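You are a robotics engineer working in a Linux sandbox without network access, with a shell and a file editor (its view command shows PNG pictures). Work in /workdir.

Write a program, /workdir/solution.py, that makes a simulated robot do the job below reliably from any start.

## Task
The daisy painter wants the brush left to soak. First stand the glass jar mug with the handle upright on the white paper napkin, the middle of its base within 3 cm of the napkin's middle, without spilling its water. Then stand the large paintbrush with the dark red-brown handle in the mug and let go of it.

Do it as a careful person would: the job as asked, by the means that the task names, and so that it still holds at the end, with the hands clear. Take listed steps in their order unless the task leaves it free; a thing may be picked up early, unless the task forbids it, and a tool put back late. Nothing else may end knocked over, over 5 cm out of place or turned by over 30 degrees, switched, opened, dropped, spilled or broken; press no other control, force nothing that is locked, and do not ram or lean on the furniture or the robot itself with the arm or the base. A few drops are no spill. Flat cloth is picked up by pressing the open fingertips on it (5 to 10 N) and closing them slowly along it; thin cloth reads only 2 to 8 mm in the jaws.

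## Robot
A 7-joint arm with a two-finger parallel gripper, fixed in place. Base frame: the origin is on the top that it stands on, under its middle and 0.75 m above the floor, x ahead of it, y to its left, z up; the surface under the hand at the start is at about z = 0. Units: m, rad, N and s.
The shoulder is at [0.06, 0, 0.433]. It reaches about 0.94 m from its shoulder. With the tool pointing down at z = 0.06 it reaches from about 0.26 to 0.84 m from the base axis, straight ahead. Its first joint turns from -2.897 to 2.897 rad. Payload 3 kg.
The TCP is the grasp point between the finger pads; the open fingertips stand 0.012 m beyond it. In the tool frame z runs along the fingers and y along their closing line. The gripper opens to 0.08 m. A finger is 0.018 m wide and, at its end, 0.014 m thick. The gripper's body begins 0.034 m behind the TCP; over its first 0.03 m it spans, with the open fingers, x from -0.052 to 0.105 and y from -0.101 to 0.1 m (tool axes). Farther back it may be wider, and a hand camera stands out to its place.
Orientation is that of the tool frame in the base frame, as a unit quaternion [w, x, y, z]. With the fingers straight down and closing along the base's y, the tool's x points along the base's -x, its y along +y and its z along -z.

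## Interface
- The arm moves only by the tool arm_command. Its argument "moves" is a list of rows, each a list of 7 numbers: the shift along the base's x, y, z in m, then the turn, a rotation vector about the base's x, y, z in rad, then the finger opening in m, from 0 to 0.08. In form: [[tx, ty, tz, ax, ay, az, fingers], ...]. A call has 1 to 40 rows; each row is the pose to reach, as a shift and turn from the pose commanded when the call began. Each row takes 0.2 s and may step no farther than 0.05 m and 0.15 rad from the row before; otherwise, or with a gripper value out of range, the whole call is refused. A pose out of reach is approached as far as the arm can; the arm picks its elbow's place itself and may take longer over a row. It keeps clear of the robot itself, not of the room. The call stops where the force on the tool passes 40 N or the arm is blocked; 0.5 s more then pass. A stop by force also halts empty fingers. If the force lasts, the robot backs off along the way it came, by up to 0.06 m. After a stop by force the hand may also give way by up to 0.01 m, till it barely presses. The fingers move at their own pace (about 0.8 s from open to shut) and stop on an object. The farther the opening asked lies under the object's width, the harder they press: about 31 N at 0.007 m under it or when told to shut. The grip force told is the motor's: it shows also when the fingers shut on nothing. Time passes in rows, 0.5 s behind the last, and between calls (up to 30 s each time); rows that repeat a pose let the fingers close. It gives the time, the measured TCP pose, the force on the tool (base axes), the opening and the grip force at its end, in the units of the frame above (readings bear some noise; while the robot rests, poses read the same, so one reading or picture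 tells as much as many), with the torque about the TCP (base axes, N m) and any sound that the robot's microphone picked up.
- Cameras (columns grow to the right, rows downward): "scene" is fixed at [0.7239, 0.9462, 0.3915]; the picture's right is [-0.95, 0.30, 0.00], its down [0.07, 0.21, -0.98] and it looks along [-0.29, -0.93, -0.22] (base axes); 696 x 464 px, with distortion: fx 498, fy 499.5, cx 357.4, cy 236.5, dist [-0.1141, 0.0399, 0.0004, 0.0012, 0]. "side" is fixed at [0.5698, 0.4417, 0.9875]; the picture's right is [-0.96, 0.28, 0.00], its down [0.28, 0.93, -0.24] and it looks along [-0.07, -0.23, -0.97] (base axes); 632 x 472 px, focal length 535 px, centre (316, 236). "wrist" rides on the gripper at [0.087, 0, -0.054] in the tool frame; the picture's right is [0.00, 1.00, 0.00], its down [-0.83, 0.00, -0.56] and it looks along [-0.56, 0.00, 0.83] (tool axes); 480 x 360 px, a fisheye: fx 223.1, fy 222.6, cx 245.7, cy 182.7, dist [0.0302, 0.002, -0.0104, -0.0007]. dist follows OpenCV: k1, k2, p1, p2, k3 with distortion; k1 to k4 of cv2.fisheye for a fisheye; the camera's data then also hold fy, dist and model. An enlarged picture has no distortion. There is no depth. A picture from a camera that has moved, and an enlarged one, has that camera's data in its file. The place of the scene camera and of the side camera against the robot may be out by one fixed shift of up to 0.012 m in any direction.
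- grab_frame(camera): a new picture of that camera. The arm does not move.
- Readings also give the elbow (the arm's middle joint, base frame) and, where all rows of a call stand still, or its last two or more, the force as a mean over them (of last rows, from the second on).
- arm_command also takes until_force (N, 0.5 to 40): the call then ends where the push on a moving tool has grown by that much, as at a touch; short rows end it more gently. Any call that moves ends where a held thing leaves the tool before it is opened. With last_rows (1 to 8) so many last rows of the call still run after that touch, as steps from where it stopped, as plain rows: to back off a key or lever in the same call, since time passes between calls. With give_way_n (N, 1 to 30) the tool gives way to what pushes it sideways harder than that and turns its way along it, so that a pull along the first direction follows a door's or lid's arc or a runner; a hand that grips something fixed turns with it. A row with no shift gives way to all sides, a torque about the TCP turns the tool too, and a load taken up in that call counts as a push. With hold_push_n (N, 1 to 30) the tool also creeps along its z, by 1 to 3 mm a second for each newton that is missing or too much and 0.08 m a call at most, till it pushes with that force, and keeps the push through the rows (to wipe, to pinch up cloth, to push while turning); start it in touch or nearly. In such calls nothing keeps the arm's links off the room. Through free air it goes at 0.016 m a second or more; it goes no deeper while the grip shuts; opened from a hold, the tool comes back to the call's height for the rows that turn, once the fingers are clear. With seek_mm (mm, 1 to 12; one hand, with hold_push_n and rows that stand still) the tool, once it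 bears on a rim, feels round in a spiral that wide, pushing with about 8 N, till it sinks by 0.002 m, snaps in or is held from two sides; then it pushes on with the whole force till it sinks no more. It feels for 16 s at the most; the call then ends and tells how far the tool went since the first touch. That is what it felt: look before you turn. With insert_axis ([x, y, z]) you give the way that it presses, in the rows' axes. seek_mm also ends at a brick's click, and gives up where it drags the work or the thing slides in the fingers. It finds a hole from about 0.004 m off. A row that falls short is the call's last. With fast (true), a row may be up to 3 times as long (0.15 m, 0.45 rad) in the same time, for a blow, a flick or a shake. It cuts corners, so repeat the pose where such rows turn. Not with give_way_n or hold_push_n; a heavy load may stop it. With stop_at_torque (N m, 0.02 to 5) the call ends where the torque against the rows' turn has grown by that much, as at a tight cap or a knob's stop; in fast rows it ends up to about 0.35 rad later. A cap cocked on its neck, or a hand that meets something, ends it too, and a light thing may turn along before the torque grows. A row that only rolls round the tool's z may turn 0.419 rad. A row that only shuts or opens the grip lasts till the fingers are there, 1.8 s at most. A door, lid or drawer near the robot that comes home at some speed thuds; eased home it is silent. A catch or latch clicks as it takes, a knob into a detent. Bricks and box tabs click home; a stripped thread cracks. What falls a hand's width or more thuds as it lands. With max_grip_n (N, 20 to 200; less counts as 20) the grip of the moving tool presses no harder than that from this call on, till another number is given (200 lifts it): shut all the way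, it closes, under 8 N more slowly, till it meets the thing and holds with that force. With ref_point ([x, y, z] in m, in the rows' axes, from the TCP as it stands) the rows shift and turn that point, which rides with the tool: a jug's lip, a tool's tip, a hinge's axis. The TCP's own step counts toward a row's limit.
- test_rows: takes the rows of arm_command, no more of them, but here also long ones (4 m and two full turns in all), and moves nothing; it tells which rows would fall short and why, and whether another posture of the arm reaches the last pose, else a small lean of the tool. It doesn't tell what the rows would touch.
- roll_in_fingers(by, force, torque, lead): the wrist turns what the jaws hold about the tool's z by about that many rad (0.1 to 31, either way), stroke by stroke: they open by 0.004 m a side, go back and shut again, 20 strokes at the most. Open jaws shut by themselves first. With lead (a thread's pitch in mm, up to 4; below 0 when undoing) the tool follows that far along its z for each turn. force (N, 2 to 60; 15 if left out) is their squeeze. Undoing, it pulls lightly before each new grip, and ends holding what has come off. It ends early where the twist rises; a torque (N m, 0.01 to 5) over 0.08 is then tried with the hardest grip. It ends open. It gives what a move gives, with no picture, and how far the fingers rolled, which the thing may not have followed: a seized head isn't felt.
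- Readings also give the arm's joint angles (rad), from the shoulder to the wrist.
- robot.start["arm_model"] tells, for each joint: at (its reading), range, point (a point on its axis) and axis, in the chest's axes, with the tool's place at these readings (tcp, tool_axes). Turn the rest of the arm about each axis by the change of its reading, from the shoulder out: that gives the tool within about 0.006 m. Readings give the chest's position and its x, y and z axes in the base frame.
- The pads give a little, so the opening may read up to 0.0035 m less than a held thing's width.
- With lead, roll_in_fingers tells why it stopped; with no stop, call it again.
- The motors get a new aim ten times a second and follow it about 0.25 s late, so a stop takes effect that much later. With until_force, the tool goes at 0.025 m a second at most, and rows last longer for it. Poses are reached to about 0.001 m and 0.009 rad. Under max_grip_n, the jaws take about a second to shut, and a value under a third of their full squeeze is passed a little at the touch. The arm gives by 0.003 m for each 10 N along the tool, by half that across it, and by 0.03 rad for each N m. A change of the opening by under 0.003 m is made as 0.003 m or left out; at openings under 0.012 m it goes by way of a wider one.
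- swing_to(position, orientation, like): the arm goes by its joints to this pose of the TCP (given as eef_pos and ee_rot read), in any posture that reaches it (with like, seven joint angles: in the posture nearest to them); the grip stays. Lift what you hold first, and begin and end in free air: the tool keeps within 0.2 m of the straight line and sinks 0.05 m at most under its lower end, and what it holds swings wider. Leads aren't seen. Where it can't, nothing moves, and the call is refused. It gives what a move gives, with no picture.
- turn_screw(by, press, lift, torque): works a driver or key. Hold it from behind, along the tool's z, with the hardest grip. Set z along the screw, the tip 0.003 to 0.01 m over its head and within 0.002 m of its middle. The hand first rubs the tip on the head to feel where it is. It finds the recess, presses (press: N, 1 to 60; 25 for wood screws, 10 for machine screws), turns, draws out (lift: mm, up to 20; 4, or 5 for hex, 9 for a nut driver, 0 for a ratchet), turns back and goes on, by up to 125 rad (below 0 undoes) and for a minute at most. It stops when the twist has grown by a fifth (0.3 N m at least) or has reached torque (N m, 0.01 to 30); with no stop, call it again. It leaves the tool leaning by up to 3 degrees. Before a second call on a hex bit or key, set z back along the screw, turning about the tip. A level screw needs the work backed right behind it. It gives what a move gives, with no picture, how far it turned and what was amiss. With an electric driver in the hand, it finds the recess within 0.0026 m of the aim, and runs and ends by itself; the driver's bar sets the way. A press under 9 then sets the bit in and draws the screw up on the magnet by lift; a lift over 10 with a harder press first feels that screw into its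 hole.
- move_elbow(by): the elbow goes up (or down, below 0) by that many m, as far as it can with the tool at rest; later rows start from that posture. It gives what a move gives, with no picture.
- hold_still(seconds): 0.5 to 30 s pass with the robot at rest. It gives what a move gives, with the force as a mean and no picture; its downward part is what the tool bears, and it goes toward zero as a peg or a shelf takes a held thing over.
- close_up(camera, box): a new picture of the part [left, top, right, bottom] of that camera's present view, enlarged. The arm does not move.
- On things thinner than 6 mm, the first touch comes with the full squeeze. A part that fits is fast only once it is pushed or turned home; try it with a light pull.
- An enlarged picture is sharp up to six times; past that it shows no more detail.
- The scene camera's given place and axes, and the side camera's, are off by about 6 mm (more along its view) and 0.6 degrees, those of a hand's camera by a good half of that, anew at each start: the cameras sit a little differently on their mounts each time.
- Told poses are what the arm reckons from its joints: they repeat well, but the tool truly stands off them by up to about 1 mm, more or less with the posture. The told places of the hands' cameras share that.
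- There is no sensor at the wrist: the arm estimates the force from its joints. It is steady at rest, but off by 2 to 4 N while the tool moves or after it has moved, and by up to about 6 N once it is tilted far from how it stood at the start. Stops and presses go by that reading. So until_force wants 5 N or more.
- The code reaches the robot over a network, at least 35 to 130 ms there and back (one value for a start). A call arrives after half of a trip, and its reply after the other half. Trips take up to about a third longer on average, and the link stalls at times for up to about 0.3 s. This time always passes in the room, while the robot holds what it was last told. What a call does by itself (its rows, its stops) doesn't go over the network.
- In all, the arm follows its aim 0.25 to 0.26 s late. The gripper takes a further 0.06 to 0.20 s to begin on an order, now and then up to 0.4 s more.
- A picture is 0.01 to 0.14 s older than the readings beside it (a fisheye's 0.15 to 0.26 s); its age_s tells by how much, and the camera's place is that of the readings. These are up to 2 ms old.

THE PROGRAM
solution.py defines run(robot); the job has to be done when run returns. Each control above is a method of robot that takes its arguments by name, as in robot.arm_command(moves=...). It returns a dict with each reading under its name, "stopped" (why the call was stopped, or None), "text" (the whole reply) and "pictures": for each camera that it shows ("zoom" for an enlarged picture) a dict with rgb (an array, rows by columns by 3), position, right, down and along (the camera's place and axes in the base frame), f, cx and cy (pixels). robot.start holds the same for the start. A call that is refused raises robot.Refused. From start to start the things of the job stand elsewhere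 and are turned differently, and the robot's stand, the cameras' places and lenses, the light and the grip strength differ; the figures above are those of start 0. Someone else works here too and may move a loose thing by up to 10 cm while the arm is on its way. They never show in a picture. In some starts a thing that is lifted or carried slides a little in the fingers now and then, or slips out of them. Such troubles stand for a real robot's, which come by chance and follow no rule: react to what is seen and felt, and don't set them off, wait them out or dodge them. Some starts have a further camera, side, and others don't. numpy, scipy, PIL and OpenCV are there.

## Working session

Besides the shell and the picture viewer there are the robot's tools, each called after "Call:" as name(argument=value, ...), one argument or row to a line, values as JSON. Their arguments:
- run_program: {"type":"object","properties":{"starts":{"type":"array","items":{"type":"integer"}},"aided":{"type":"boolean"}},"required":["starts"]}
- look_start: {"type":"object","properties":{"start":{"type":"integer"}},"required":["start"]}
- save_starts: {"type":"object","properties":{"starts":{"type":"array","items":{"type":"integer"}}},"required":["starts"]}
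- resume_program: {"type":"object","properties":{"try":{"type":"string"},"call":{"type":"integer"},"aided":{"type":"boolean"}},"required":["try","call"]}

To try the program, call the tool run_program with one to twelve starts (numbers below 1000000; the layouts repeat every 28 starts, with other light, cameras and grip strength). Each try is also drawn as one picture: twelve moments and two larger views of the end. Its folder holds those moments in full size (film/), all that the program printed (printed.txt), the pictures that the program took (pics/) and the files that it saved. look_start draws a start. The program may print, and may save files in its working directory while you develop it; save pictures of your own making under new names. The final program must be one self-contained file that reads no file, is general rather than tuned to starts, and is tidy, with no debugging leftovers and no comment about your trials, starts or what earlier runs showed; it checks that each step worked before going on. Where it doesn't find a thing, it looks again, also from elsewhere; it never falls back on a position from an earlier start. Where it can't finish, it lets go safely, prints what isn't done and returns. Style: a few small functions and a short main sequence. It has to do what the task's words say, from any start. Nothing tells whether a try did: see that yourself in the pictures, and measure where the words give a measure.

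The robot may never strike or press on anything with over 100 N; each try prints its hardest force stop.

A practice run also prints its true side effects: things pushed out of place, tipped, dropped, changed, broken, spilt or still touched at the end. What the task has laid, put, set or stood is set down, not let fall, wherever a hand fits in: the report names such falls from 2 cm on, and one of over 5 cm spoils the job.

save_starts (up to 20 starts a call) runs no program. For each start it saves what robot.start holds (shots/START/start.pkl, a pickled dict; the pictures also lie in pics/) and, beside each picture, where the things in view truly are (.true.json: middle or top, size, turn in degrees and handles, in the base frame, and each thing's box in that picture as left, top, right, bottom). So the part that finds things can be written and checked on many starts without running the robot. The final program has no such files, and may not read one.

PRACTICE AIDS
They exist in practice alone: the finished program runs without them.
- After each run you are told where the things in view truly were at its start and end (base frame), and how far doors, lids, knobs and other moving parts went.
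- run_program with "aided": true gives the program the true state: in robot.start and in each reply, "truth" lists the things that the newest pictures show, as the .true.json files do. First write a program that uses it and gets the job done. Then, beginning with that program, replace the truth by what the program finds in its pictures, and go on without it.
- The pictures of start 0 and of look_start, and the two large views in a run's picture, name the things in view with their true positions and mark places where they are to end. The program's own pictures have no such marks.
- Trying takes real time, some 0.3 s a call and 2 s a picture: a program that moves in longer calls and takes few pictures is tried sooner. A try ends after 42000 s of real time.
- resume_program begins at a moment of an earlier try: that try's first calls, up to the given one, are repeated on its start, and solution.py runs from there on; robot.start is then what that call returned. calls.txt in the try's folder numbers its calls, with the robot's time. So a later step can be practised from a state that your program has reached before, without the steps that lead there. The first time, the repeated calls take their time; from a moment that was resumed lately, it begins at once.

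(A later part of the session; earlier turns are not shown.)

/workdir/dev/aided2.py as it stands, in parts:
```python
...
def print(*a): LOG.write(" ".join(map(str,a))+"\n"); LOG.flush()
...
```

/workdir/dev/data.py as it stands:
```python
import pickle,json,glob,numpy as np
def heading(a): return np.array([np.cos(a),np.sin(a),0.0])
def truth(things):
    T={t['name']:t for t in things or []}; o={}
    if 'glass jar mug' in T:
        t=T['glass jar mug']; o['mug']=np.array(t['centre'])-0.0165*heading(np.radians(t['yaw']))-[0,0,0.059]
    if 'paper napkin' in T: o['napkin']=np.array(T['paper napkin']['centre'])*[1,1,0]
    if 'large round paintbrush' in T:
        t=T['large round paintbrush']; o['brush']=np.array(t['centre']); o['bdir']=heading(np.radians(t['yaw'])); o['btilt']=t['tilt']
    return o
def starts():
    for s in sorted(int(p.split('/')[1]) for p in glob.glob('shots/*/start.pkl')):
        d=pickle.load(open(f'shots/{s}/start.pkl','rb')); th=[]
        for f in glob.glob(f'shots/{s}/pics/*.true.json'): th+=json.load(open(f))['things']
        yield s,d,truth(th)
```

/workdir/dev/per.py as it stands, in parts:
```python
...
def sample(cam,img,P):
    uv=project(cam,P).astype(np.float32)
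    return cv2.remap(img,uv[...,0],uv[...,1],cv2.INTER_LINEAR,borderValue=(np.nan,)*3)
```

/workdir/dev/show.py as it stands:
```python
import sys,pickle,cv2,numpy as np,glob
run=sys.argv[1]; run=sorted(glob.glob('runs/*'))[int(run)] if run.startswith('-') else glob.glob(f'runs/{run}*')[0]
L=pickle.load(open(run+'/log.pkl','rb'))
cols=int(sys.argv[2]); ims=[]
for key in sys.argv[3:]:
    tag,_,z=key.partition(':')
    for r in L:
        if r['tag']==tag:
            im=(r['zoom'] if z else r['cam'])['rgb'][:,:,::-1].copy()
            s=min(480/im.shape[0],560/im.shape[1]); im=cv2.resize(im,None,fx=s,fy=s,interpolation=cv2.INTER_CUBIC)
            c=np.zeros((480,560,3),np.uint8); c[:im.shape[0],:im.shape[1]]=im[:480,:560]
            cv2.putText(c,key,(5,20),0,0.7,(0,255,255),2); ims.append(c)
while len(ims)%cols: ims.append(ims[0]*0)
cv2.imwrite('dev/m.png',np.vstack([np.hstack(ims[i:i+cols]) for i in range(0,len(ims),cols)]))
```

Call:
run_program(
  starts=[6,7,8,9,10,12,13,14,21,27],
  aided=true,
)

```text
start 6: the program ran to its end; ended at 160 s after 106 calls; force stops 0; side effects: none; picture: runs/010_start6/film.png
truly, at the start (base frame, m): glass jar mug middle [0.487, 0.108, 0.059], turned 0.0 degrees; paper napkin middle [0.437, 0.405, 0.003], its own corners [[0.395, 0.357, 0.0], [0.396, 0.357, 0.001], [0.4, 0.36, 0.015], [0.395, 0.365, 0.012]], 24% lying open; large round paintbrush middle [0.596, 0.186, 0.005], turned 178.0 degrees; desk fan vanes middle [-0.068, 0.533, 0.265], turned to 0.0 degrees (shut 0.0, open 180.0); phone middle [0.285, 0.405, 0.005], turned 2.0 degrees; desk fan plug middle [0.28, 0.708, 0.13], turned 0.0 degrees
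truly, at the end (base frame, m): glass jar mug middle [0.454, 0.403, 0.062], turned 0.0 degrees; paper napkin middle [0.44, 0.404, 0.003], its own corners [[0.395, 0.359, 0.0], [0.396, 0.36, 0.001], [0.401, 0.36, 0.014], [0.398, 0.365, 0.013]], 24% lying open; large round paintbrush middle [0.455, 0.403, 0.11], turned 179.0 degrees; phone middle [0.285, 0.405, 0.005], turned 2.0 degrees; daisy painting middle [0.395, 0.27, 0.011], its own corners [[0.294, 0.194, 0.011], [0.5, 0.2, 0.011], [0.495, 0.346, 0.011], [0.29, 0.339, 0.011]], 100% lying open; sketchbook middle [0.397, 0.27, 0.007], turned 2.0 degrees; short sponge piece middle [0.53, 0.313, 0.007]; desk fan plug middle [0.28, 0.708, 0.13], turned 0.0 degrees; white paint pan middle [0.551, 0.323, 0.007], turned 0.0 degrees; scarlet paint pan middle [0.551, 0.302, 0.007], turned 0.0 degrees; long sponge strip middle [0.53, 0.27, 0.007]; flesh tint paint pan middle [0.567, 0.323, 0.007], turned 1.0 degrees; pan tray middle [0.559, 0.302, 0.007], turned 0.0 degrees; deep violet paint pan middle [0.551, 0.282, 0.007], turned 1.0 degrees; bright red paint pan middle [0.567, 0.302, 0.007], turned 0.0 degrees; lemon yellow paint pan middle [0.589, 0.323, 0.007], turned 0.0 degrees
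truly, parts that move: desk fan vanes turns from 0 (shut) to 180 (open) degrees: 0 at the start, 0 to 0 on the way, 0 at the end; desk fan speed dial turns from 0 (shut) to 120 (open) degrees: 0 at the start, 0 to 0 on the way, 0 at the end

start 7: the program ran to its end; ended at 106 s after 66 calls; force stops 0; side effects: none; picture: runs/010_start7/film.png
truly, at the start (base frame, m): glass jar mug middle [0.243, 0.355, 0.059], turned -135.0 degrees; paper napkin middle [0.684, 0.112, 0.003], its own corners [[0.68, 0.175, 0.0], [0.68, 0.175, 0.001], [0.679, 0.17, 0.015], [0.685, 0.17, 0.012]], 24% lying open; large round paintbrush middle [0.417, 0.155, 0.005], turned 43.0 degrees; madder paint pan middle [0.467, 0.039, 0.007], turned -135.0 degrees; gamboge paint pan middle [0.481, 0.025, 0.007], turned -135.0 degrees; maroon paint pan middle [0.452, 0.024, 0.007], turned -134.0 degrees; yellow orange paint pan middle [0.466, 0.01, 0.007], turned -135.0 degrees; carmine paint pan middle [0.478, 0.051, 0.007], turned -135.0 degrees; deep yellow paint pan middle [0.492, 0.036, 0.007], turned -135.0 degrees; cobalt paint pan middle [0.452, 0.053, 0.007], turned -135.0 degrees; prussian blue paint pan middle [0.437, 0.038, 0.007], turned -135.0 degrees; rose paint pan middle [0.44, 0.013, 0.007], turned -135.0 degrees; orange paint pan middle [0.454, -0.002, 0.007], turned -135.0 degrees; cerulean paint pan middle [0.464, 0.065, 0.007], turned -135.0 degrees; blue black paint pan middle [0.426, 0.027, 0.007], turned -135.0 degrees; crimson paint pan middle [0.493, 0.066, 0.007], turned -135.0 degrees
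truly, at the end (base frame, m): glass jar mug middle [0.672, 0.101, 0.062], turned -135.0 degrees; paper napkin middle [0.682, 0.113, 0.003], its own corners [[0.679, 0.176, 0.0], [0.68, 0.175, 0.001], [0.677, 0.171, 0.015], [0.682, 0.17, 0.014]], 24% lying open; large round paintbrush middle [0.695, 0.103, 0.111], turned 144.0 degrees; daisy painting middle [0.619, 0.237, 0.011], its own corners [[0.636, 0.362, 0.011], [0.495, 0.212, 0.011], [0.602, 0.112, 0.011], [0.742, 0.263, 0.011]], 100% lying open; short sponge piece middle [0.554, 0.111, 0.007]; sketchbook middle [0.617, 0.235, 0.007], turned -133.0 degrees; white paint pan middle [0.546, 0.089, 0.007], turned -135.0 degrees; scarlet paint pan middle [0.531, 0.104, 0.007], turned -135.0 degrees; long sponge strip middle [0.523, 0.141, 0.007]; flesh tint paint pan middle [0.534, 0.078, 0.007], turned -134.0 degrees; deep violet paint pan middle [0.517, 0.118, 0.007], turned -134.0 degrees; pan tray middle [0.525, 0.098, 0.007], turned -135.0 degrees; bright red paint pan middle [0.52, 0.092, 0.007], turned -135.0 degrees; emerald paint pan middle [0.501, 0.133, 0.007], turned -45.0 degrees; violet paint pan middle [0.505, 0.107, 0.007], turned -135.0 degrees; lemon yellow paint pan middle [0.519, 0.063, 0.007], turned -135.0 degrees
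truly, parts that move: water mister trigger turns from 0 (shut) to 20 (open) degrees: -0 at the start, -0 to -0 on the way, -0 at the end

start 8: the program ran to its end; ended at 166 s after 105 calls; force stops 0; side effects: spilled 16 ml or g; something was spilt; picture: runs/010_start8/film.png
truly, at the start (base frame, m): glass jar mug middle [0.351, 0.376, 0.059], turned 45.0 degrees; paper napkin middle [0.023, 0.596, 0.003], its own corners [[0.027, 0.532, 0.0], [0.027, 0.532, 0.001], [0.028, 0.537, 0.015], [0.022, 0.538, 0.012]], 24% lying open; large round paintbrush middle [0.29, 0.553, 0.005], turned -137.0 degrees; phone middle [-0.084, 0.488, 0.005], turned 47.0 degrees; desk fan vanes middle [-0.424, 0.329, 0.265], turned to 0.0 degrees (shut 0.0, open 180.0); daisy painting middle [0.088, 0.47, 0.011], its own corners [[0.071, 0.345, 0.011], [0.212, 0.495, 0.011], [0.105, 0.595, 0.011], [-0.035, 0.445, 0.011]], 100% lying open; pencil middle [-0.078, 0.276, 0.004], turned 127.0 degrees; sketchbook middle [0.09, 0.472, 0.007], turned 47.0 degrees; eraser middle [-0.095, 0.223, 0.006], turned 116.0 degrees; desk fan plug middle [-0.303, 0.699, 0.13], turned 45.0 degrees; binder clip middle [-0.179, 0.22, 0.005], turned 65.0 degrees
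truly, at the end (base frame, m): glass jar mug middle [0.036, 0.607, 0.062], turned 45.0 degrees; paper napkin middle [0.025, 0.594, 0.003], its own corners [[0.029, 0.531, 0.001], [0.028, 0.533, 0.002], [0.031, 0.537, 0.017], [0.025, 0.538, 0.016]], 24% lying open; large round paintbrush middle [0.311, 0.528, 0.005], turned -134.0 degrees; phone middle [-0.084, 0.488, 0.005], turned 47.0 degrees; daisy painting middle [0.088, 0.47, 0.011], its own corners [[0.071, 0.345, 0.011], [0.212, 0.495, 0.011], [0.105, 0.595, 0.011], [-0.035, 0.445, 0.011]], 100% lying open; sketchbook middle [0.09, 0.472, 0.007], turned 47.0 degrees; short sponge piece middle [0.153, 0.597, 0.007]; desk fan plug middle [-0.303, 0.699, 0.13], turned 45.0 degrees; white paint pan middle [0.162, 0.618, 0.007], turned 45.0 degrees; scarlet paint pan middle [0.176, 0.603, 0.007], turned 45.0 degrees; long sponge strip middle [0.184, 0.566, 0.007]; flesh tint paint pan middle [0.173, 0.629, 0.007], turned 46.0 degrees; pan tray middle [0.182, 0.609, 0.007], turned 45.0 degrees; deep violet paint pan middle [0.19, 0.589, 0.007], turned 46.0 degrees; bright red paint pan middle [0.188, 0.615, 0.007], turned 45.0 degrees; violet paint pan middle [0.202, 0.601, 0.007], turned 45.0 degrees
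truly, parts that move: desk fan vanes turns from 0 (shut) to 180 (open) degrees: 0 at the start, 0 to 0 on the way, 0 at the end

start 9: the program ran to its end; ended at 97 s after 66 calls; force stops 0; side effects: none; picture: runs/010_start9/film.png
truly, at the start (base frame, m): glass jar mug middle [0.654, 0.054, 0.059], turned 0.0 degrees; paper napkin middle [0.437, 0.405, 0.003], its own corners [[0.395, 0.357, 0.0], [0.396, 0.357, 0.001], [0.4, 0.36, 0.015], [0.395, 0.365, 0.012]], 24% lying open; large round paintbrush middle [0.596, 0.186, 0.005], turned 178.0 degrees
truly, at the end (base frame, m): glass jar mug middle [0.454, 0.403, 0.062], turned 0.0 degrees; paper napkin middle [0.438, 0.402, 0.003], its own corners [[0.396, 0.354, 0.0], [0.397, 0.356, 0.001], [0.402, 0.357, 0.017], [0.399, 0.361, 0.015]], 24% lying open; large round paintbrush middle [0.454, 0.403, 0.11], turned 178.0 degrees; phone middle [0.285, 0.405, 0.005], turned 2.0 degrees; daisy painting middle [0.395, 0.27, 0.011], its own corners [[0.294, 0.194, 0.011], [0.5, 0.2, 0.011], [0.495, 0.346, 0.011], [0.29, 0.339, 0.011]], 100% lying open; sketchbook middle [0.397, 0.27, 0.007], turned 2.0 degrees; short sponge piece middle [0.53, 0.313, 0.007]; desk fan plug middle [0.28, 0.708, 0.13], turned 0.0 degrees; white paint pan middle [0.551, 0.323, 0.007], turned 0.0 degrees; scarlet paint pan middle [0.551, 0.302, 0.007], turned 0.0 degrees; long sponge strip middle [0.53, 0.27, 0.007]; flesh tint paint pan middle [0.567, 0.323, 0.007], turned 1.0 degrees; pan tray middle [0.559, 0.302, 0.007], turned 0.0 degrees; deep violet paint pan middle [0.551, 0.282, 0.007], turned 1.0 degrees; bright red paint pan middle [0.567, 0.302, 0.007], turned 0.0 degrees; violet paint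 pan middle [0.567, 0.282, 0.007], turned 0.0 degrees
truly, parts that move: desk fan vanes turns from 0 (shut) to 180 (open) degrees: 0 at the start, 0 to 0 on the way, 0 at the end; desk fan speed dial turns from 0 (shut) to 120 (open) degrees: 0 at the start, 0 to 0 on the way, 0 at the end

start 10: the program ran to its end; ended at 105 s after 66 calls; force stops 0; side effects: none; picture: runs/010_start10/film.png
truly, at the start (base frame, m): glass jar mug middle [0.239, 0.35, 0.059], turned -135.0 degrees; paper napkin middle [0.684, 0.112, 0.003], its own corners [[0.68, 0.175, 0.0], [0.68, 0.175, 0.001], [0.679, 0.17, 0.015], [0.685, 0.17, 0.012]], 24% lying open; large round paintbrush middle [0.417, 0.155, 0.005], turned 43.0 degrees
truly, at the end (base frame, m): glass jar mug middle [0.672, 0.1, 0.062], turned -135.0 degrees; paper napkin middle [0.683, 0.112, 0.003], its own corners [[0.681, 0.175, 0.0], [0.681, 0.174, 0.001], [0.678, 0.17, 0.016], [0.684, 0.169, 0.014]], 24% lying open; large round paintbrush middle [0.696, 0.102, 0.111], turned 145.0 degrees; daisy painting middle [0.619, 0.237, 0.011], its own corners [[0.636, 0.362, 0.011], [0.495, 0.212, 0.011], [0.602, 0.112, 0.011], [0.742, 0.263, 0.011]], 100% lying open; short sponge piece middle [0.554, 0.111, 0.007]; sketchbook middle [0.617, 0.235, 0.007], turned -133.0 degrees; white paint pan middle [0.546, 0.089, 0.007], turned -135.0 degrees; scarlet paint pan middle [0.531, 0.104, 0.007], turned -135.0 degrees; long sponge strip middle [0.523, 0.141, 0.007]; flesh tint paint pan middle [0.534, 0.078, 0.007], turned -134.0 degrees; deep violet paint pan middle [0.517, 0.118, 0.007], turned -134.0 degrees; pan tray middle [0.525, 0.098, 0.007], turned -135.0 degrees; bright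 red paint pan middle [0.52, 0.092, 0.007], turned -135.0 degrees; emerald paint pan middle [0.501, 0.133, 0.007], turned -45.0 degrees; violet paint pan middle [0.505, 0.107, 0.007], turned -135.0 degrees; lemon yellow paint pan middle [0.519, 0.063, 0.007], turned -135.0 degrees
truly, parts that move: water mister trigger turns from 0 (shut) to 20 (open) degrees: -0 at the start, -0 to -0 on the way, -0 at the end

start 12: the program ran to its end; ended at 132 s after 91 calls; force stops 0; side effects: none; picture: runs/010_start12/film.png
truly, at the start (base frame, m): glass jar mug middle [0.509, 0.043, 0.059], turned 0.0 degrees; paper napkin middle [0.337, 0.405, 0.003], its own corners [[0.295, 0.357, 0.0], [0.296, 0.357, 0.001], [0.3, 0.36, 0.015], [0.295, 0.365, 0.012]], 24% lying open; large round paintbrush middle [0.496, 0.186, 0.005], turned 178.0 degrees
truly, at the end (base frame, m): glass jar mug middle [0.354, 0.403, 0.062], turned 0.0 degrees; paper napkin middle [0.339, 0.403, 0.003], its own corners [[0.296, 0.357, 0.0], [0.296, 0.358, 0.001], [0.301, 0.358, 0.015], [0.298, 0.363, 0.014]], 23% lying open; large round paintbrush middle [0.354, 0.404, 0.111], turned -175.0 degrees; phone middle [0.185, 0.405, 0.005], turned 2.0 degrees; daisy painting middle [0.295, 0.27, 0.011], its own corners [[0.194, 0.194, 0.011], [0.4, 0.2, 0.011], [0.395, 0.346, 0.011], [0.19, 0.339, 0.011]], 100% lying open; sketchbook middle [0.297, 0.27, 0.007], turned 2.0 degrees; short sponge piece middle [0.43, 0.313, 0.007]; white paint pan middle [0.451, 0.323, 0.007], turned 0.0 degrees; desk fan plug middle [0.18, 0.708, 0.13], turned 0.0 degrees; scarlet paint pan middle [0.451, 0.302, 0.007], turned 0.0 degrees; long sponge strip middle [0.43, 0.27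, 0.007]; flesh tint paint pan middle [0.467, 0.323, 0.007], turned 1.0 degrees; deep violet paint pan middle [0.451, 0.282, 0.007], turned 1.0 degrees; pan tray middle [0.459, 0.302, 0.007], turned 0.0 degrees; bright red paint pan middle [0.467, 0.302, 0.007], turned 0.0 degrees; emerald paint pan middle [0.451, 0.26, 0.007], turned 90.0 degrees
truly, parts that move: desk fan vanes turns from 0 (shut) to 180 (open) degrees: 0 at the start, 0 to 0 on the way, 0 at the end; desk fan speed dial turns from 0 (shut) to 120 (open) degrees: 0 at the start, 0 to 0 on the way, 0 at the end; window handle turns from 0 (shut) to 90 (open) degrees: 0 at the start, 0 to 0 on the way, 0 at the end

start 13: the program ran to its end; ended at 124 s after 78 calls; force stops 0; side effects: none; picture: runs/010_start13/film.png
truly, at the start (base frame, m): glass jar mug middle [0.289, 0.313, 0.059], turned -135.0 degrees; paper napkin middle [0.613, 0.112, 0.003], its own corners [[0.61, 0.175, 0.0], [0.609, 0.175, 0.001], [0.609, 0.17, 0.015], [0.615, 0.17, 0.012]], 24% lying open; large round paintbrush middle [0.347, 0.155, 0.005], turned 43.0 degrees
truly, at the end (base frame, m): glass jar mug middle [0.6, 0.1, 0.062], turned -135.0 degrees; paper napkin middle [0.612, 0.112, 0.003], its own corners [[0.61, 0.175, 0.0], [0.611, 0.174, 0.001], [0.608, 0.17, 0.015], [0.613, 0.169, 0.013]], 24% lying open; large round paintbrush middle [0.624, 0.103, 0.111], turned 144.0 degrees; daisy painting middle [0.548, 0.237, 0.011], its own corners [[0.565, 0.362, 0.011], [0.425, 0.212, 0.011], [0.531, 0.112, 0.011], [0.672, 0.263, 0.011]], 100% lying open; short sponge piece middle [0.483, 0.111, 0.007]; sketchbook middle [0.546, 0.235, 0.007], turned -133.0 degrees;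 white paint pan middle [0.475, 0.089, 0.007], turned -135.0 degrees; scarlet paint pan middle [0.461, 0.104, 0.007], turned -135.0 degrees; long sponge strip middle [0.453, 0.141, 0.007]; flesh tint paint pan middle [0.463, 0.078, 0.007], turned -134.0 degrees; deep violet paint pan middle [0.446, 0.118, 0.007], turned -134.0 degrees; pan tray middle [0.455, 0.098, 0.007], turned -135.0 degrees; bright red paint pan middle [0.449, 0.092, 0.007], turned -135.0 degrees; emerald paint pan middle [0.431, 0.133, 0.007], turned -45.0 degrees; violet paint pan middle [0.435, 0.107, 0.007], turned -135.0 degrees; lemon yellow paint pan middle [0.448, 0.063, 0.007], turned -135.0 degrees
truly, parts that move: paint box lid turns from 0 (shut) to 180 (open) degrees: 180 at the start, 180 to 180 on the way, 180 at the end

start 14: the program ran to its end; ended at 103 s after 66 calls; force stops 0; side effects: none; picture: runs/010_start14/film.png
truly, at the start (base frame, m): glass jar mug middle [0.318, 0.442, 0.059], turned -135.0 degrees; paper napkin middle [0.684, 0.112, 0.003], its own corners [[0.68, 0.175, 0.0], [0.68, 0.175, 0.001], [0.679, 0.17, 0.015], [0.685, 0.17, 0.012]], 24% lying open; large round paintbrush middle [0.417, 0.155, 0.005], turned 43.0 degrees; clean water glass middle [0.364, -0.131, 0.046], turned -135.0 degrees; vermilion paint pan middle [0.428, -0.028, 0.007], turned -135.0 degrees; sky blue paint pan middle [0.413, -0.014, 0.007], turned -135.0 degrees; red orange paint pan middle [0.439, -0.017, 0.007], turned -136.0 degrees; mauve paint pan middle [0.425, -0.002, 0.007], turned -135.0 degrees; long sponge strip middle [0.379, -0.012, 0.007]; leaf green paint pan middle [0.399, 0.0, 0.007], turned -135.0 degrees; pan tray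 middle [0.419, -0.008, 0.007], turned -135.0 degrees; orange paint pan middle [0.454, -0.002, 0.007], turned -135.0 degrees; slate grey paint pan middle [0.411, 0.012, 0.007], turned -135.0 degrees; rose paint pan middle [0.44, 0.013, 0.007], turned -135.0 degrees; yellow ochre paint pan middle [0.383, 0.015, 0.007], turned -45.0 degrees; yellow orange paint pan middle [0.466, 0.01, 0.007], turned -135.0 degrees
truly, at the end (base frame, m): glass jar mug middle [0.671, 0.103, 0.062], turned -135.0 degrees; paper napkin middle [0.683, 0.112, 0.003], its own corners [[0.682, 0.175, 0.0], [0.682, 0.174, 0.007], [0.679, 0.171, 0.012], [0.685, 0.169, 0.012]], 24% lying open; large round paintbrush middle [0.694, 0.106, 0.111], turned 145.0 degrees; daisy painting middle [0.619, 0.237, 0.011], its own corners [[0.636, 0.362, 0.011], [0.495, 0.212, 0.011], [0.602, 0.112, 0.011], [0.742, 0.263, 0.011]], 100% lying open; short sponge piece middle [0.554, 0.111, 0.007]; sketchbook middle [0.617, 0.235, 0.007], turned -133.0 degrees; white paint pan middle [0.546, 0.089, 0.007], turned -135.0 degrees; scarlet paint pan middle [0.531, 0.104, 0.007], turned -135.0 degrees; long sponge strip middle [0.523, 0.141, 0.007]; deep violet paint pan middle [0.517, 0.118, 0.007], turned -134.0 degrees; flesh tint paint pan middle [0.534, 0.078, 0.007], turned -134.0 degrees; pan tray middle [0.525, 0.098, 0.007], turned -135.0 degrees; bright red paint pan middle [0.52, 0.092, 0.007], turned -135.0 degrees; emerald paint pan middle [0.501, 0.133, 0.007], turned -45.0 degrees; violet paint pan middle [0.505, 0.107, 0.007], turned -135.0 degrees; lemon yellow paint pan middle [0.519, 0.063, 0.007], turned -135.0 degrees
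truly, parts that move: water mister trigger turns from 0 (shut) to 20 (open) degrees: -0 at the start, -0 to -0 on the way, -0 at the end

start 21: the program ran to its end; ended at 107 s after 66 calls; force stops 0; side effects: none; picture: runs/010_start21/film.png
truly, at the start (base frame, m): glass jar mug middle [0.589, 0.401, 0.059], turned -135.0 degrees; paper napkin middle [0.684, 0.112, 0.003], its own corners [[0.68, 0.175, 0.0], [0.68, 0.175, 0.001], [0.679, 0.17, 0.015], [0.685, 0.17, 0.012]], 24% lying open; large round paintbrush middle [0.417, 0.155, 0.005], turned 43.0 degrees; deep yellow paint pan middle [0.492, 0.036, 0.007], turned -135.0 degrees; carmine paint pan middle [0.478, 0.051, 0.007], turned -135.0 degrees; gamboge paint pan middle [0.481, 0.025, 0.007], turned -135.0 degrees; madder paint pan middle [0.467, 0.039, 0.007], turned -135.0 degrees; mid yellow paint pan middle [0.507, 0.051, 0.007], turned -135.0 degrees; crimson paint pan middle [0.493, 0.066, 0.007], turned -135.0 degrees; cerulean paint pan middle [0.464, 0.065, 0.007], turned -135.0 degrees; cobalt paint pan middle [0.452, 0.053, 0.007], turned -135.0 degrees; yellow orange paint pan middle [0.466, 0.01, 0.007], turned -135.0 degrees; maroon paint pan middle [0.452, 0.024, 0.007], turned -134.0 degrees; ultramarine paint pan middle [0.479, 0.08, 0.007], turned -135.0 degrees; lemon yellow paint pan middle [0.519, 0.063, 0.007], turned -135.0 degrees; deep red paint pan middle [0.505, 0.077, 0.007], turned -136.0 degrees
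truly, at the end (base frame, m): glass jar mug middle [0.672, 0.101, 0.063], turned -135.0 degrees; paper napkin middle [0.681, 0.113, 0.003], its own corners [[0.676, 0.176, 0.0], [0.676, 0.175, 0.001], [0.674, 0.171, 0.015], [0.68, 0.17, 0.014]], 24% lying open; large round paintbrush middle [0.697, 0.105, 0.111], turned 145.0 degrees; daisy painting middle [0.619, 0.237, 0.011], its own corners [[0.636, 0.362, 0.011], [0.495, 0.212, 0.011], [0.602, 0.112, 0.011], [0.742, 0.263, 0.011]], 100% lying open; short sponge piece middle [0.554, 0.111, 0.007]; sketchbook middle [0.617, 0.235, 0.007], turned -133.0 degrees; white paint pan middle [0.546, 0.089, 0.007], turned -135.0 degrees; scarlet paint pan middle [0.531, 0.104, 0.007], turned -135.0 degrees; long sponge strip middle [0.523, 0.141, 0.007]; deep violet paint pan middle [0.517, 0.118, 0.007], turned -134.0 degrees; flesh tint paint pan middle [0.534, 0.078, 0.007], turned -134.0 degrees; pan tray middle [0.525, 0.098, 0.007], turned -135.0 degrees; bright red paint pan middle [0.52, 0.092, 0.007], turned -135.0 degrees; emerald paint pan middle [0.501, 0.133, 0.007], turned -45.0 degrees; violet paint pan middle [0.505, 0.107, 0.007], turned -135.0 degrees; lemon yellow paint pan middle [0.519, 0.063, 0.007], turned -135.0 degrees
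truly, parts that move: water mister trigger turns from 0 (shut) to 20 (open) degrees: -0 at the start, -0 to -0 on the way, -0 at the end; phone volume button slides from 0 (shut) to 1 (open) mm: -0 at the start, -0 to -0 on the way, -0 at the end

start 27: the program ran to its end; ended at 110 s after 66 calls; force stops 0; side effects: none; picture: runs/010_start27/film.png
truly, at the start (base frame, m): glass jar mug middle [0.517, 0.539, 0.059], turned -135.0 degrees; paper napkin middle [0.684, 0.112, 0.003], its own corners [[0.68, 0.175, 0.0], [0.68, 0.175, 0.001], [0.679, 0.17, 0.015], [0.685, 0.17, 0.012]], 24% lying open; large round paintbrush middle [0.417, 0.155, 0.005], turned 43.0 degrees; raw sienna paint pan middle [0.461, 0.116, 0.007], turned -46.0 degrees; raw umber paint pan middle [0.445, 0.1, 0.007], turned -45.0 degrees; burnt sienna paint pan middle [0.475, 0.13, 0.007], turned -46.0 degrees; burnt umber paint pan middle [0.431, 0.086, 0.007], turned -44.0 degrees; red ochre paint pan middle [0.49, 0.145, 0.007], turned -45.0 degrees
truly, at the end (base frame, m): glass jar mug middle [0.671, 0.099, 0.062], turned -135.0 degrees; paper napkin middle [0.683, 0.112, 0.003], its own corners [[0.681, 0.175, 0.0], [0.681, 0.174, 0.001], [0.678, 0.17, 0.016], [0.684, 0.169, 0.015]], 24% lying open; large round paintbrush middle [0.694, 0.101, 0.111], turned 145.0 degrees; daisy painting middle [0.619, 0.237, 0.011], its own corners [[0.636, 0.362, 0.011], [0.495, 0.212, 0.011], [0.602, 0.112, 0.011], [0.742, 0.263, 0.011]], 100% lying open; short sponge piece middle [0.554, 0.111, 0.007]; sketchbook middle [0.617, 0.235, 0.007], turned -133.0 degrees; white paint pan middle [0.546, 0.089, 0.007], turned -135.0 degrees; scarlet paint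 pan middle [0.531, 0.104, 0.007], turned -135.0 degrees; long sponge strip middle [0.523, 0.141, 0.007]; flesh tint paint pan middle [0.534, 0.078, 0.007], turned -134.0 degrees; deep violet paint pan middle [0.517, 0.118, 0.007], turned -134.0 degrees; pan tray middle [0.525, 0.098, 0.007], turned -135.0 degrees; bright red paint pan middle [0.52, 0.092, 0.007], turned -135.0 degrees; emerald paint pan middle [0.501, 0.133, 0.007], turned -45.0 degrees; violet paint pan middle [0.505, 0.107, 0.007], turned -135.0 degrees; lemon yellow paint pan middle [0.519, 0.063, 0.007], turned -135.0 degrees
truly, parts that move: water mister trigger turns from 0 (shut) to 20 (open) degrees: -0 at the start, -0 to -0 on the way, -0 at the end
```

```bash
cd /workdir && for s in 6 8 12 13; do echo "== $s"; grep -n -E "CHANGED|left the|blocked|short" runs/010_start$s/trace.txt | grep -v -E "CHANGED (tilt|aim|in|rel|back|back2|swung) " | sed -E 's/ q \[[^]]*\]//' | cut -c1-260 | head -16; done
```

```text
== 6
12:mv [0.47  0.108 0.143] -> [0.471, 0.1082, 0.1428] F [-2.0, -0.4, 1.6] w 0.0229 0.1 stopped in row 6: the held thing left the tool; the commanded pose is now the measured one 
22:   CHANGED carry glass jar mug [0.489, 0.108, 0.059] [0.467, 0.285, 0.091] 0.0 0 tool [-0.016 -0.002  0.052]
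28:   CHANGED placed glass jar mug [0.467, 0.285, 0.091] [0.454, 0.403, 0.062] 0.0 1 tool [-0.026 -0.014  0.132]
29:   CHANGED placed paper napkin [0.437, 0.405, 0.003] [0.44, 0.404, 0.003] None None tool [-0.067 -0.004  0.175]
47:mv [0.637 0.157 0.25 ] -> [0.6363, 0.1575, 0.2488] F [-0.5, -0.7, 2.2] w 0.0 26.3 stopped in row 6: the held thing left the tool; the commanded pose is now the measured one 
48:   CHANGED held large round paintbrush [0.594, 0.158, 0.005] [0.598, 0.151, 0.005] 178.0 72 tool [-0.039  0.006  0.244]
57:mv [0.64  0.149 0.25 ] -> [0.6399, 0.1488, 0.2498] F [-0.3, -1.8, -1.2] w 0.0 26.1 stopped in row 6: the held thing left the tool; the commanded pose is now the measured one ['heardthud']
58:   CHANGED held large round paintbrush [0.598, 0.151, 0.005] [0.595, 0.149, 0.005] 177.0 109 tool [-0.045  0.003  0.245]
68:   CHANGED held large round paintbrush [0.595, 0.149, 0.005] [0.594, 0.148, 0.241] 177.0 114 tool [-0.043  0.     0.008]
== 8
13:mv [0.12  0.525 0.143] -> [0.2802, 0.4279, 0.1432] F [0.4, 0.3, -0.5] w 0.0097 0.0 stopped in row 7: the held thing left the tool; the commanded pose is now the measured one 
14:   CHANGED carry glass jar mug [0.351, 0.376, 0.059] [0.334, 0.4, 0.059] 46.0 0 tool [-0.01  -0.06   0.084]
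24:   CHANGED carry glass jar mug [0.334, 0.4, 0.059] [0.133, 0.539, 0.091] 45.0 0 tool [-0.016 -0.003  0.052]
30:   CHANGED placed glass jar mug [0.133, 0.539, 0.091] [0.036, 0.607, 0.062] 45.0 1 tool [-0.025 -0.013  0.132]
48:mv [0.34  0.561 0.25 ] -> [0.3401, 0.5608, 0.2493] F [-0.9, 1.1, -1.3] w 0.0 24.7 stopped in row 6: the held thing left the tool; the commanded pose is now the measured one ['heardthud']
55:mv [0.339 0.561 0.062] -> [0.339, 0.5603, 0.0586] F [-0.6, 0.7, -1.7] w 0.0 24.0 stopped in row 5: the held thing left the tool; the commanded pose is now the measured one 
56:   CHANGED held large round paintbrush [0.308, 0.531, 0.005] [0.311, 0.527, 0.005] -134.0 36 tool [-0.043  0.004  0.053]
63:mv [0.34  0.558 0.063] -> [0.3405, 0.5574, 0.0615] F [1.2, 1.7, -2.5] w 0.0 24.5 stopped in row 7: the held thing left the tool; the commanded pose is now the measured one 
== 12
12:mv [0.492 0.043 0.143] -> [0.4924, 0.0425, 0.1428] F [0.2, -1.7, -0.3] w 0.0045 0.1 stopped in row 5: the held thing left the tool; the commanded pose is now the measured one 
22:   CHANGED carry glass jar mug [0.508, 0.043, 0.059] [0.4, 0.294, 0.09] 0.0 0 tool [-0.015 -0.007  0.052]
28:   CHANGED placed glass jar mug [0.4, 0.294, 0.09] [0.354, 0.403, 0.062] 0.0 1 tool [-0.023 -0.005  0.134]
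45:mv [0.536 0.158 0.1  ] -> [0.5362, 0.1578, 0.1008] F [1.6, -0.7, -0.5] w 0.0 25.6 stopped in row 3: the held thing left the tool; the commanded pose is now the measured one 
46:   CHANGED held large round paintbrush [0.494, 0.159, 0.005] [0.496, 0.168, 0.006] 177.0 59 tool [-0.04  -0.009  0.095]
56:   CHANGED held large round paintbrush [0.496, 0.169, 0.005] [0.496, 0.169, 0.242] 177.0 77 tool [-0.042 -0.     0.008]
== 13
14:   CHANGED carry glass jar mug [0.289, 0.313, 0.059] [0.502, 0.167, 0.091] -135.0 0 tool [0.017 0.003 0.052]
20:   CHANGED placed glass jar mug [0.502, 0.167, 0.091] [0.6, 0.1, 0.062] -135.0 1 tool [-0.023  0.012  0.136]
36:mv [0.297 0.145 0.063] -> [0.2967, 0.1455, 0.0624] F [0.4, -0.9, -0.5] w 0.0 29.4 stopped in row 7: the held thing left the tool; the commanded pose is now the measured one 
37:   CHANGED held large round paintbrush [0.328, 0.174, 0.005] [0.321, 0.168, 0.005] 43.0 1 tool [-0.033 -0.     0.057]
47:   CHANGED held large round paintbrush [0.322, 0.168, 0.005] [0.375, 0.194, 0.242] 43.0 3 tool [-0.044  0.     0.008]
```

```bash
cd /workdir && cat > dev/inhand.py <<'E'
import sys; sys.path.insert(0,'dev')
from data import *
for run in sorted(glob.glob(f'runs/{sys.argv[1]}*')):
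    L=pickle.load(open(run+'/log.pkl','rb')); out=[]
    for r in L:
        T={t['name']:t for t in r['truth'] or []}
        if r['tag'] in('held0','held','tilt','aim','in') and 'large round paintbrush' in T and r['width']>0.003:
            t=T['large round paintbrush']; p=r['rot'].T@(t['centre']-r['pos'])*1000
            out.append(f"{r['tag']}({p[0]:.0f},{p[2]:.1f},w{r['width']*1000:.1f})")
    ff=[l.split()[-1] for l in open(run+'/trace.txt') if l.startswith('grip 0.0 ')]
    print(run[9:],' '.join(out),ff)
E
python3 dev/inhand.py 010; ls runs/010_start8; sed -n 18,40p runs/010_start8/calls.txt | cut -c1-150; python3 - <<'E'
import pickle
L=pickle.load(open('/workdir/runs/010_start8/log.pkl','rb'))
for r in L:
    for t in r['truth']:
        if 'mug' in t['name'] and r['tag'] in('mugdown','carry','placed','back2'): print(r['tag'],{k:v for k,v in t.items() if k not in('box','name','size')})
E
```

```text
start10 held0(-42,7.2,w8.4) held(-43,7.2,w8.4) tilt(-42,6.9,w8.4) aim(-42,6.7,w8.4) in(-42,7.4,w8.4) ['26.7', '26.5', '27.4']
start12 held0(-42,7.3,w8.3) held0(-43,8.0,w8.3) held(-42,8.3,w8.3) tilt(-43,8.5,w8.1) aim(-43,8.8,w8.0) in(-43,8.5,w8.0) ['33.3', '32.8', '32.6', '33.2', '32.9']
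start13 held0(-42,8.0,w8.2) held0(-44,8.2,w8.2) held(-44,8.3,w8.2) tilt(-44,8.4,w7.8) aim(-43,8.5,w7.8) in(-44,8.8,w7.8) ['37.8', '38.1', '37.8', '37.8']
start14 held0(-43,6.8,w8.4) held(-44,7.5,w8.4) tilt(-43,6.7,w8.4) aim(-43,7.0,w8.4) in(-43,7.1,w8.4) ['26.9', '27.1', '27.0']
start21 held0(-42,8.4,w8.4) held(-42,7.8,w8.4) tilt(-42,8.0,w8.4) aim(-41,7.7,w8.4) in(-41,7.9,w8.4) ['21.4', '21.9', '22.6']
start27 held0(-43,7.6,w8.5) held(-43,7.7,w8.5) tilt(-43,7.5,w8.5) aim(-43,8.2,w8.5) in(-42,7.7,w8.5) ['24.1', '23.4', '24.4']
start6 held0(-42,8.7,w8.1) held0(-43,8.2,w8.1) held0(-42,8.2,w8.1) held(-43,8.4,w8.1) tilt(-43,8.2,w8.1) aim(-43,8.7,w8.1) in(-43,9.0,w8.1) ['33.5', '34.2', '34.6', '34.5', '34.2', '33.7']
start7 held0(-43,7.8,w8.3) held(-44,7.1,w8.3) tilt(-43,8.2,w8.3) aim(-42,7.6,w8.3) in(-43,8.6,w8.3) ['30.1', '29.6', '29.7']
start8 held0(-43,7.9,w8.3) held0(-43,7.3,w8.3) held0(-41,7.9,w8.3) aim(-42,116.1,w20.0) in(-138,176.6,w20.0) ['30.7', '31.7', '30.8', '31.6', '31.4', '30.9']
start9 held0(-42,8.3,w8.4) held(-42,8.4,w8.4) tilt(-43,8.3,w8.4) aim(-42,8.8,w8.1) in(-42,9.3,w8.1) ['23.5', '23.8', '24.0']
calls.txt
film
film.png
log.pkl
pics
printed.txt
solution.py
trace.txt
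18 28.9 s grab_frame
19 30.7 s arm_command
20 32.5 s arm_command
21 34.3 s arm_command
22 34.4 s grab_frame
23 35.8 s arm_command
24 37.5 s arm_command
25 42.3 s arm_command
26 42.4 s grab_frame
27 47.1 s arm_command
28 48.3 s arm_command
29 48.4 s grab_frame
30 50.7 s arm_command
31 50.8 s grab_frame
32 52.2 s arm_command
33 53.9 s arm_command
34 57.5 s arm_command
35 57.6 s grab_frame
36 60.0 s arm_command
37 62.2 s arm_command
38 63.5 s arm_command
39 65.1 s arm_command
40 71.1 s arm_command
mugdown {'centre': [0.351, 0.376, 0.059], 'yaw': 45.0, 'tilt': 0, 'foot_top_z': [0.0, 0.118]}
carry {'centre': [0.334, 0.4, 0.059], 'yaw': 46.0, 'tilt': 0, 'foot_top_z': [0.0, 0.118]}
mugdown {'centre': [0.334, 0.4, 0.059], 'yaw': 46.0, 'tilt': 0, 'foot_top_z': [0.0, 0.118]}
carry {'centre': [0.133, 0.539, 0.091], 'yaw': 45.0, 'tilt': 0, 'foot_top_z': [0.032, 0.151]}
placed {'centre': [0.036, 0.607, 0.062], 'yaw': 45.0, 'tilt': 1, 'foot_top_z': [0.002, 0.123]}
back2 {'centre': [0.036, 0.607, 0.062], 'yaw': 45.0, 'tilt': 1, 'foot_top_z': [0.002, 0.123]}
```

```bash
cd /workdir && python3 dev/show.py 010_start8 4 mughigh mug carry placed brush && python3 -c "
import cv2;i=cv2.imread('dev/m.png');cv2.imwrite('dev/m.png',cv2.resize(i,None,fx=0.8,fy=0.8,interpolation=cv2.INTER_AREA))"
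```

```text
(no output)
```

View /workdir/dev/m.png

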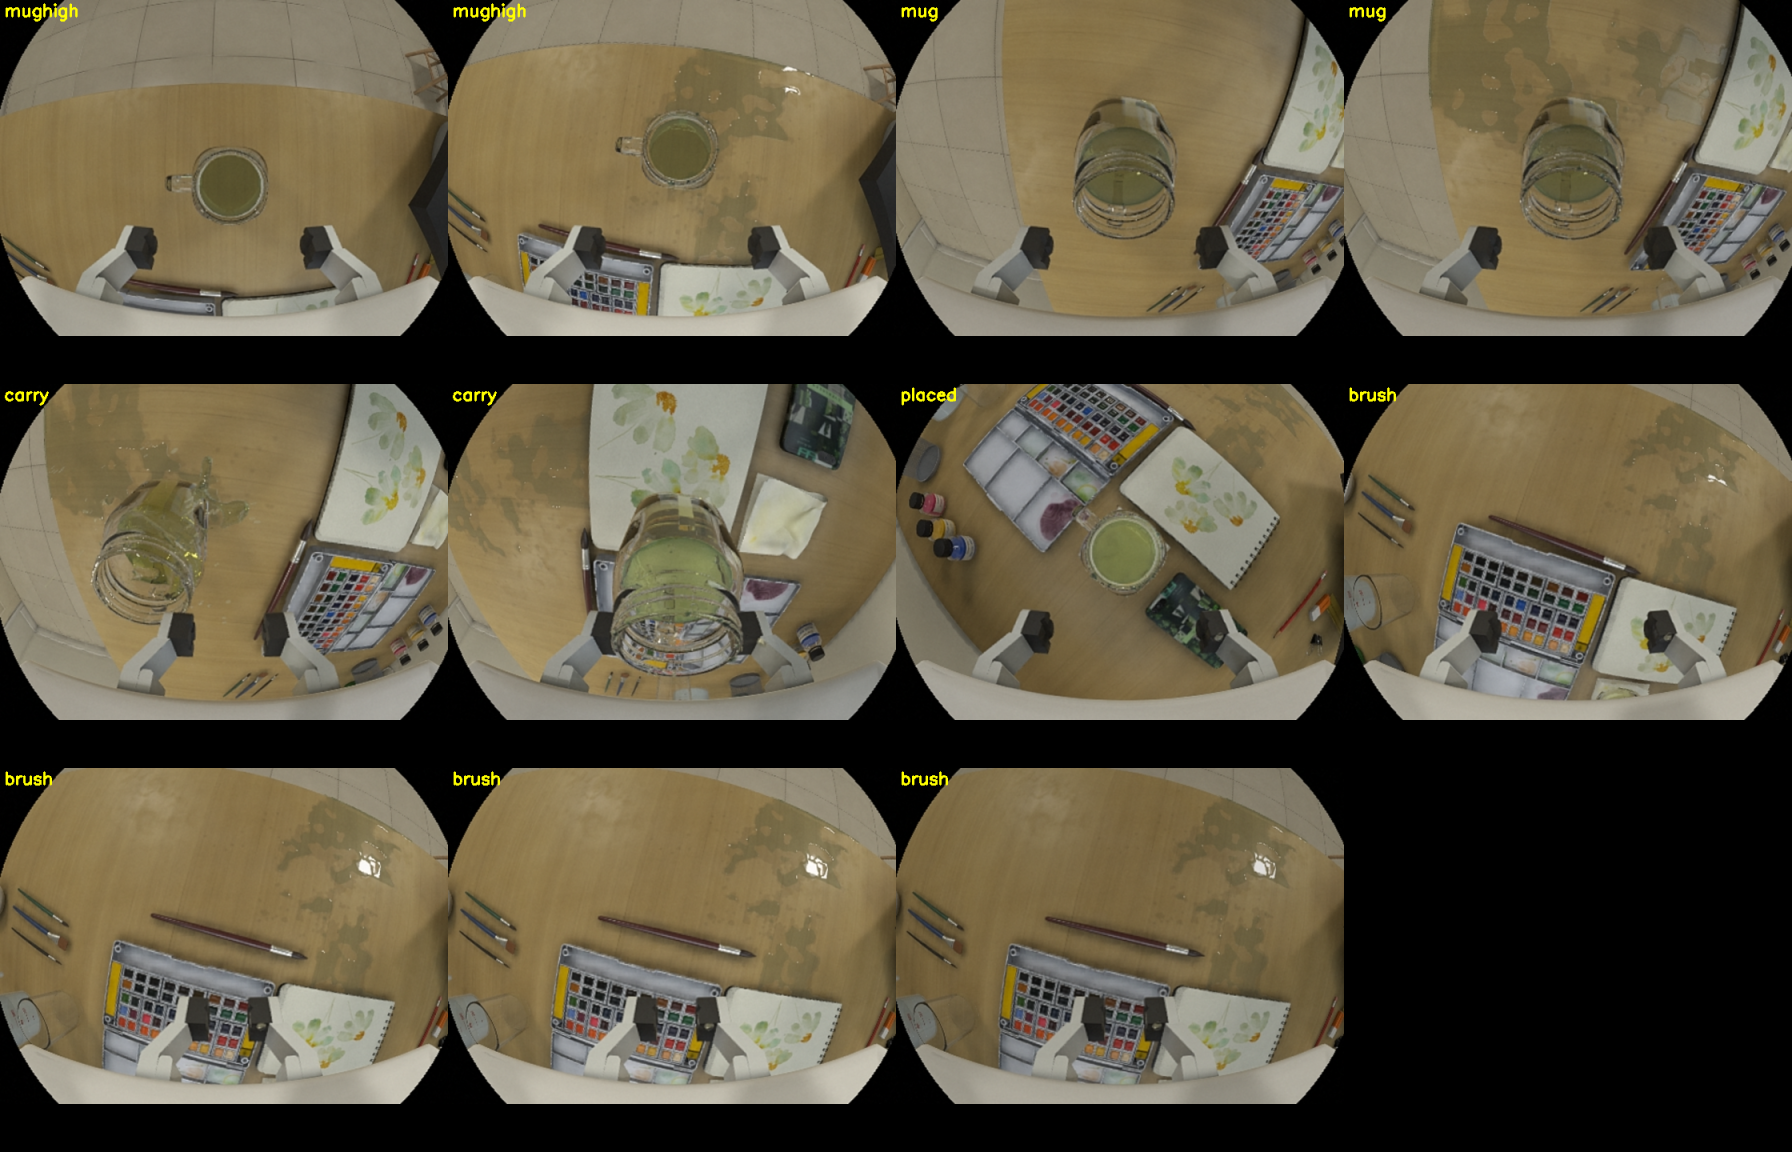

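```bash
cd /workdir && for r in runs/00[5-9]* runs/010*; do f=$r/trace.txt; [ -f $f ] || f=$r/printed.txt; echo "$r force $(grep '^grip 0.0 ' $f | awk '{print $(NF-1)"/"$NF}' | tr '\n' ' ') slips $(grep -c 'left the tool' $f)"; done; sed -n 9,13p runs/010_start6/trace.txt | sed -E 's/ q \[[^]]*\]//'; sed -n 9,13p runs/010_start8/trace.txt| sed -E 's/ q \[[^]]*\]//'; sed -n 43,47p runs/010_start6/trace.txt| sed -E 's/ q \[[^]]*\]//'
```

```text
runs/005_start0 force  slips 0
runs/006_start2 force 0.0608/43.0 0.0/30.1  slips 0
runs/007_start1 force  slips 0
runs/007_start2 force  slips 0
runs/008_start0 force 0.0613/31.1 0.0061/31.0  slips 0
runs/008_start1 force 0.0616/35.7 0.0059/36.0  slips 0
runs/008_start11 force 0.0611/21.9 0.0062/21.9  slips 0
runs/008_start18 force 0.0612/36.1 0.0057/35.4  slips 0
runs/008_start3 force 0.0608/28.8 0.006/28.4  slips 1
runs/008_start4 force 0.0614/35.0 0.006/35.3  slips 1
runs/008_start5 force 0.0608/33.2 0.0058/33.6  slips 0
runs/008_start8 force 0.0616/30.5 0.006/30.9  slips 0
runs/009_start3 force 0.0608/29.2 0.006/29.3 0.0083/28.7  slips 0
runs/009_start4 force 0.0614/35.6 0.006/35.2 0.0/27.0  slips 1
runs/010_start10 force 0.061/26.7 0.0062/26.5 0.0084/27.4  slips 0
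runs/010_start12 force 0.0616/33.3 0.0616/32.8 0.0059/32.6 0.0083/33.2 0.0083/32.9  slips 2
runs/010_start13 force 0.0605/37.8 0.0059/38.1 0.0082/37.8 0.0082/37.8  slips 1
runs/010_start14 force 0.0615/26.9 0.0061/27.1 0.0084/27.0  slips 0
runs/010_start21 force 0.0612/21.4 0.0061/21.9 0.0084/22.6  slips 0
runs/010_start27 force 0.0615/24.1 0.0061/23.4 0.0085/24.4  slips 0
runs/010_start6 force 0.0611/33.5 0.0611/34.2 0.0059/34.6 0.0081/34.5 0.0081/34.2 0.0081/33.7  slips 3
runs/010_start7 force 0.061/30.1 0.0061/29.6 0.0083/29.7  slips 0
runs/010_start8 force 0.0608/30.7 0.0607/31.7 0.006/30.8 0.0083/31.6 0.0083/31.4 0.0083/30.9  slips 4
runs/010_start9 force 0.0612/23.5 0.006/23.8 0.0084/24.0  slips 0
mv [0.47  0.108 0.15 ] -> [0.4703, 0.1082, 0.1502] F [-2.1, -1.1, 2.5] w 0.08 0.0  
mv [0.47  0.108 0.111] -> [0.47, 0.1082, 0.1108] F [-1.2, 0.0, 2.4] w 0.08 0.1  
grip 0.0 -> [0.4699, 0.1081, 0.1109] F [0.2, -0.1, 1.9] w 0.0611 33.5 
mv [0.47  0.108 0.143] -> [0.471, 0.1082, 0.1428] F [-2.0, -0.4, 1.6] w 0.0229 0.1 stopped in row 6: the held thing left the tool; the commanded pose is now the measured one 
mv [0.471 0.108 0.193] -> [0.4706, 0.1078, 0.1922] F [-2.1, -0.8, -1.0] w 0.0 25.3  
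mv [0.339 0.364 0.15 ] -> [0.3394, 0.3648, 0.1501] F [-0.6, 0.9, 0.9] w 0.08 0.1  
mv [0.339 0.364 0.111] -> [0.3393, 0.3641, 0.1108] F [-1.1, 0.9, 0.6] w 0.08 0.1  
grip 0.0 -> [0.3395, 0.364, 0.1108] F [-0.3, 0.9, 0.9] w 0.0608 30.7 
mv [0.339 0.364 0.143] -> [0.3391, 0.3646, 0.1433] F [0.4, 0.2, -6.9] w 0.0608 31.0  
mv [0.12  0.525 0.143] -> [0.2802, 0.4279, 0.1432] F [0.4, 0.3, -0.5] w 0.0097 0.0 stopped in row 7: the held thing left the tool; the commanded pose is now the measured one 
mv [0.636 0.158 0.013] -> [0.6361, 0.1572, 0.0136] F [-0.3, 0.1, 2.1] w 0.0198 0.0  
grip 0.0 -> [0.6362, 0.1573, 0.0136] F [-0.2, -0.1, 1.2] w 0.0081 34.5 
mv [0.636 0.157 0.064] -> [0.6365, 0.1573, 0.0627] F [-1.9, 0.8, 1.8] w 0.0081 34.2  
mv [0.636 0.158 0.1  ] -> [0.6371, 0.1572, 0.1007] F [-1.5, 0.1, 0.6] w 0.0081 33.6  
mv [0.637 0.157 0.25 ] -> [0.6363, 0.1575, 0.2488] F [-0.5, -0.7, 2.2] w 0.0 26.3 stopped in row 6: the held thing left the tool; the commanded pose is now the measured one 
```

```bash
cd /workdir && cat > dev/cal.py <<'E'
import sys; sys.path.insert(0,'dev')
from per import *
from scipy.spatial.transform import Rotation
ims=[]
for s,d,t in starts():
    cam=d['pictures']['wrist']; R=Rotation.from_quat(np.roll(d['ee_rot'],-1)); p=np.array(d['eef_pos'])
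    y=np.arange(-0.07,0.07001,0.00025); z=np.arange(0.025,-0.03,-0.00025)
    P=np.stack(np.broadcast_arrays(0.009,y[None,:],z[:,None]),-1)
    ims.append(sample(cam,cam['rgb'].astype(np.float32),p+P@R.as_matrix().T))
    if s==0: print(R.inv().apply(cam['position']-p))
o=np.vstack([np.hstack([ims[i],ims[i+1]]) for i in (0,2,4)]+[np.hstack([np.mean(ims,0),ims[9]])])
o=np.ascontiguousarray(np.clip(np.nan_to_num(o)*1.4,0,255).astype(np.uint8)[:,:,::-1])
for k in range(4):
  for j in range(2):
    for yy in (-0.048,-0.04,0.04,0.048):
        for zz in (0.012,0,-0.012): cv2.circle(o,(int(j*len(y)+(yy+0.07)/0.00025),int(k*len(z)+(0.025-zz)/0.00025)),2,(0,0,255),-1)
cv2.imwrite('dev/m.png',o)
seen={}
for run in glob.glob('runs/010_start[68]'):
    for r in pickle.load(open(run+'/log.pkl','rb')):
        for t in r['truth']:
            if 'foot_top_z' in t and 'pan' not in t['name']: seen.setdefault(t['name'],t['foot_top_z'])
print(seen)
E
python3 dev/cal.py
```

```text
[ 0.08661033 -0.00017301 -0.05245398]
{'glass jar mug': [0.0, 0.118], 'large round paintbrush': [-0.002, 0.012], 'sketchbook': [0.0, 0.014], 'phone': [0.0, 0.01], 'desk fan': [0.0, 0.399], 'masking tape': [0.0, 0.025], 'lid': [0.056, 0.07], 'desk fan plug': [0.11, 0.15]}
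```

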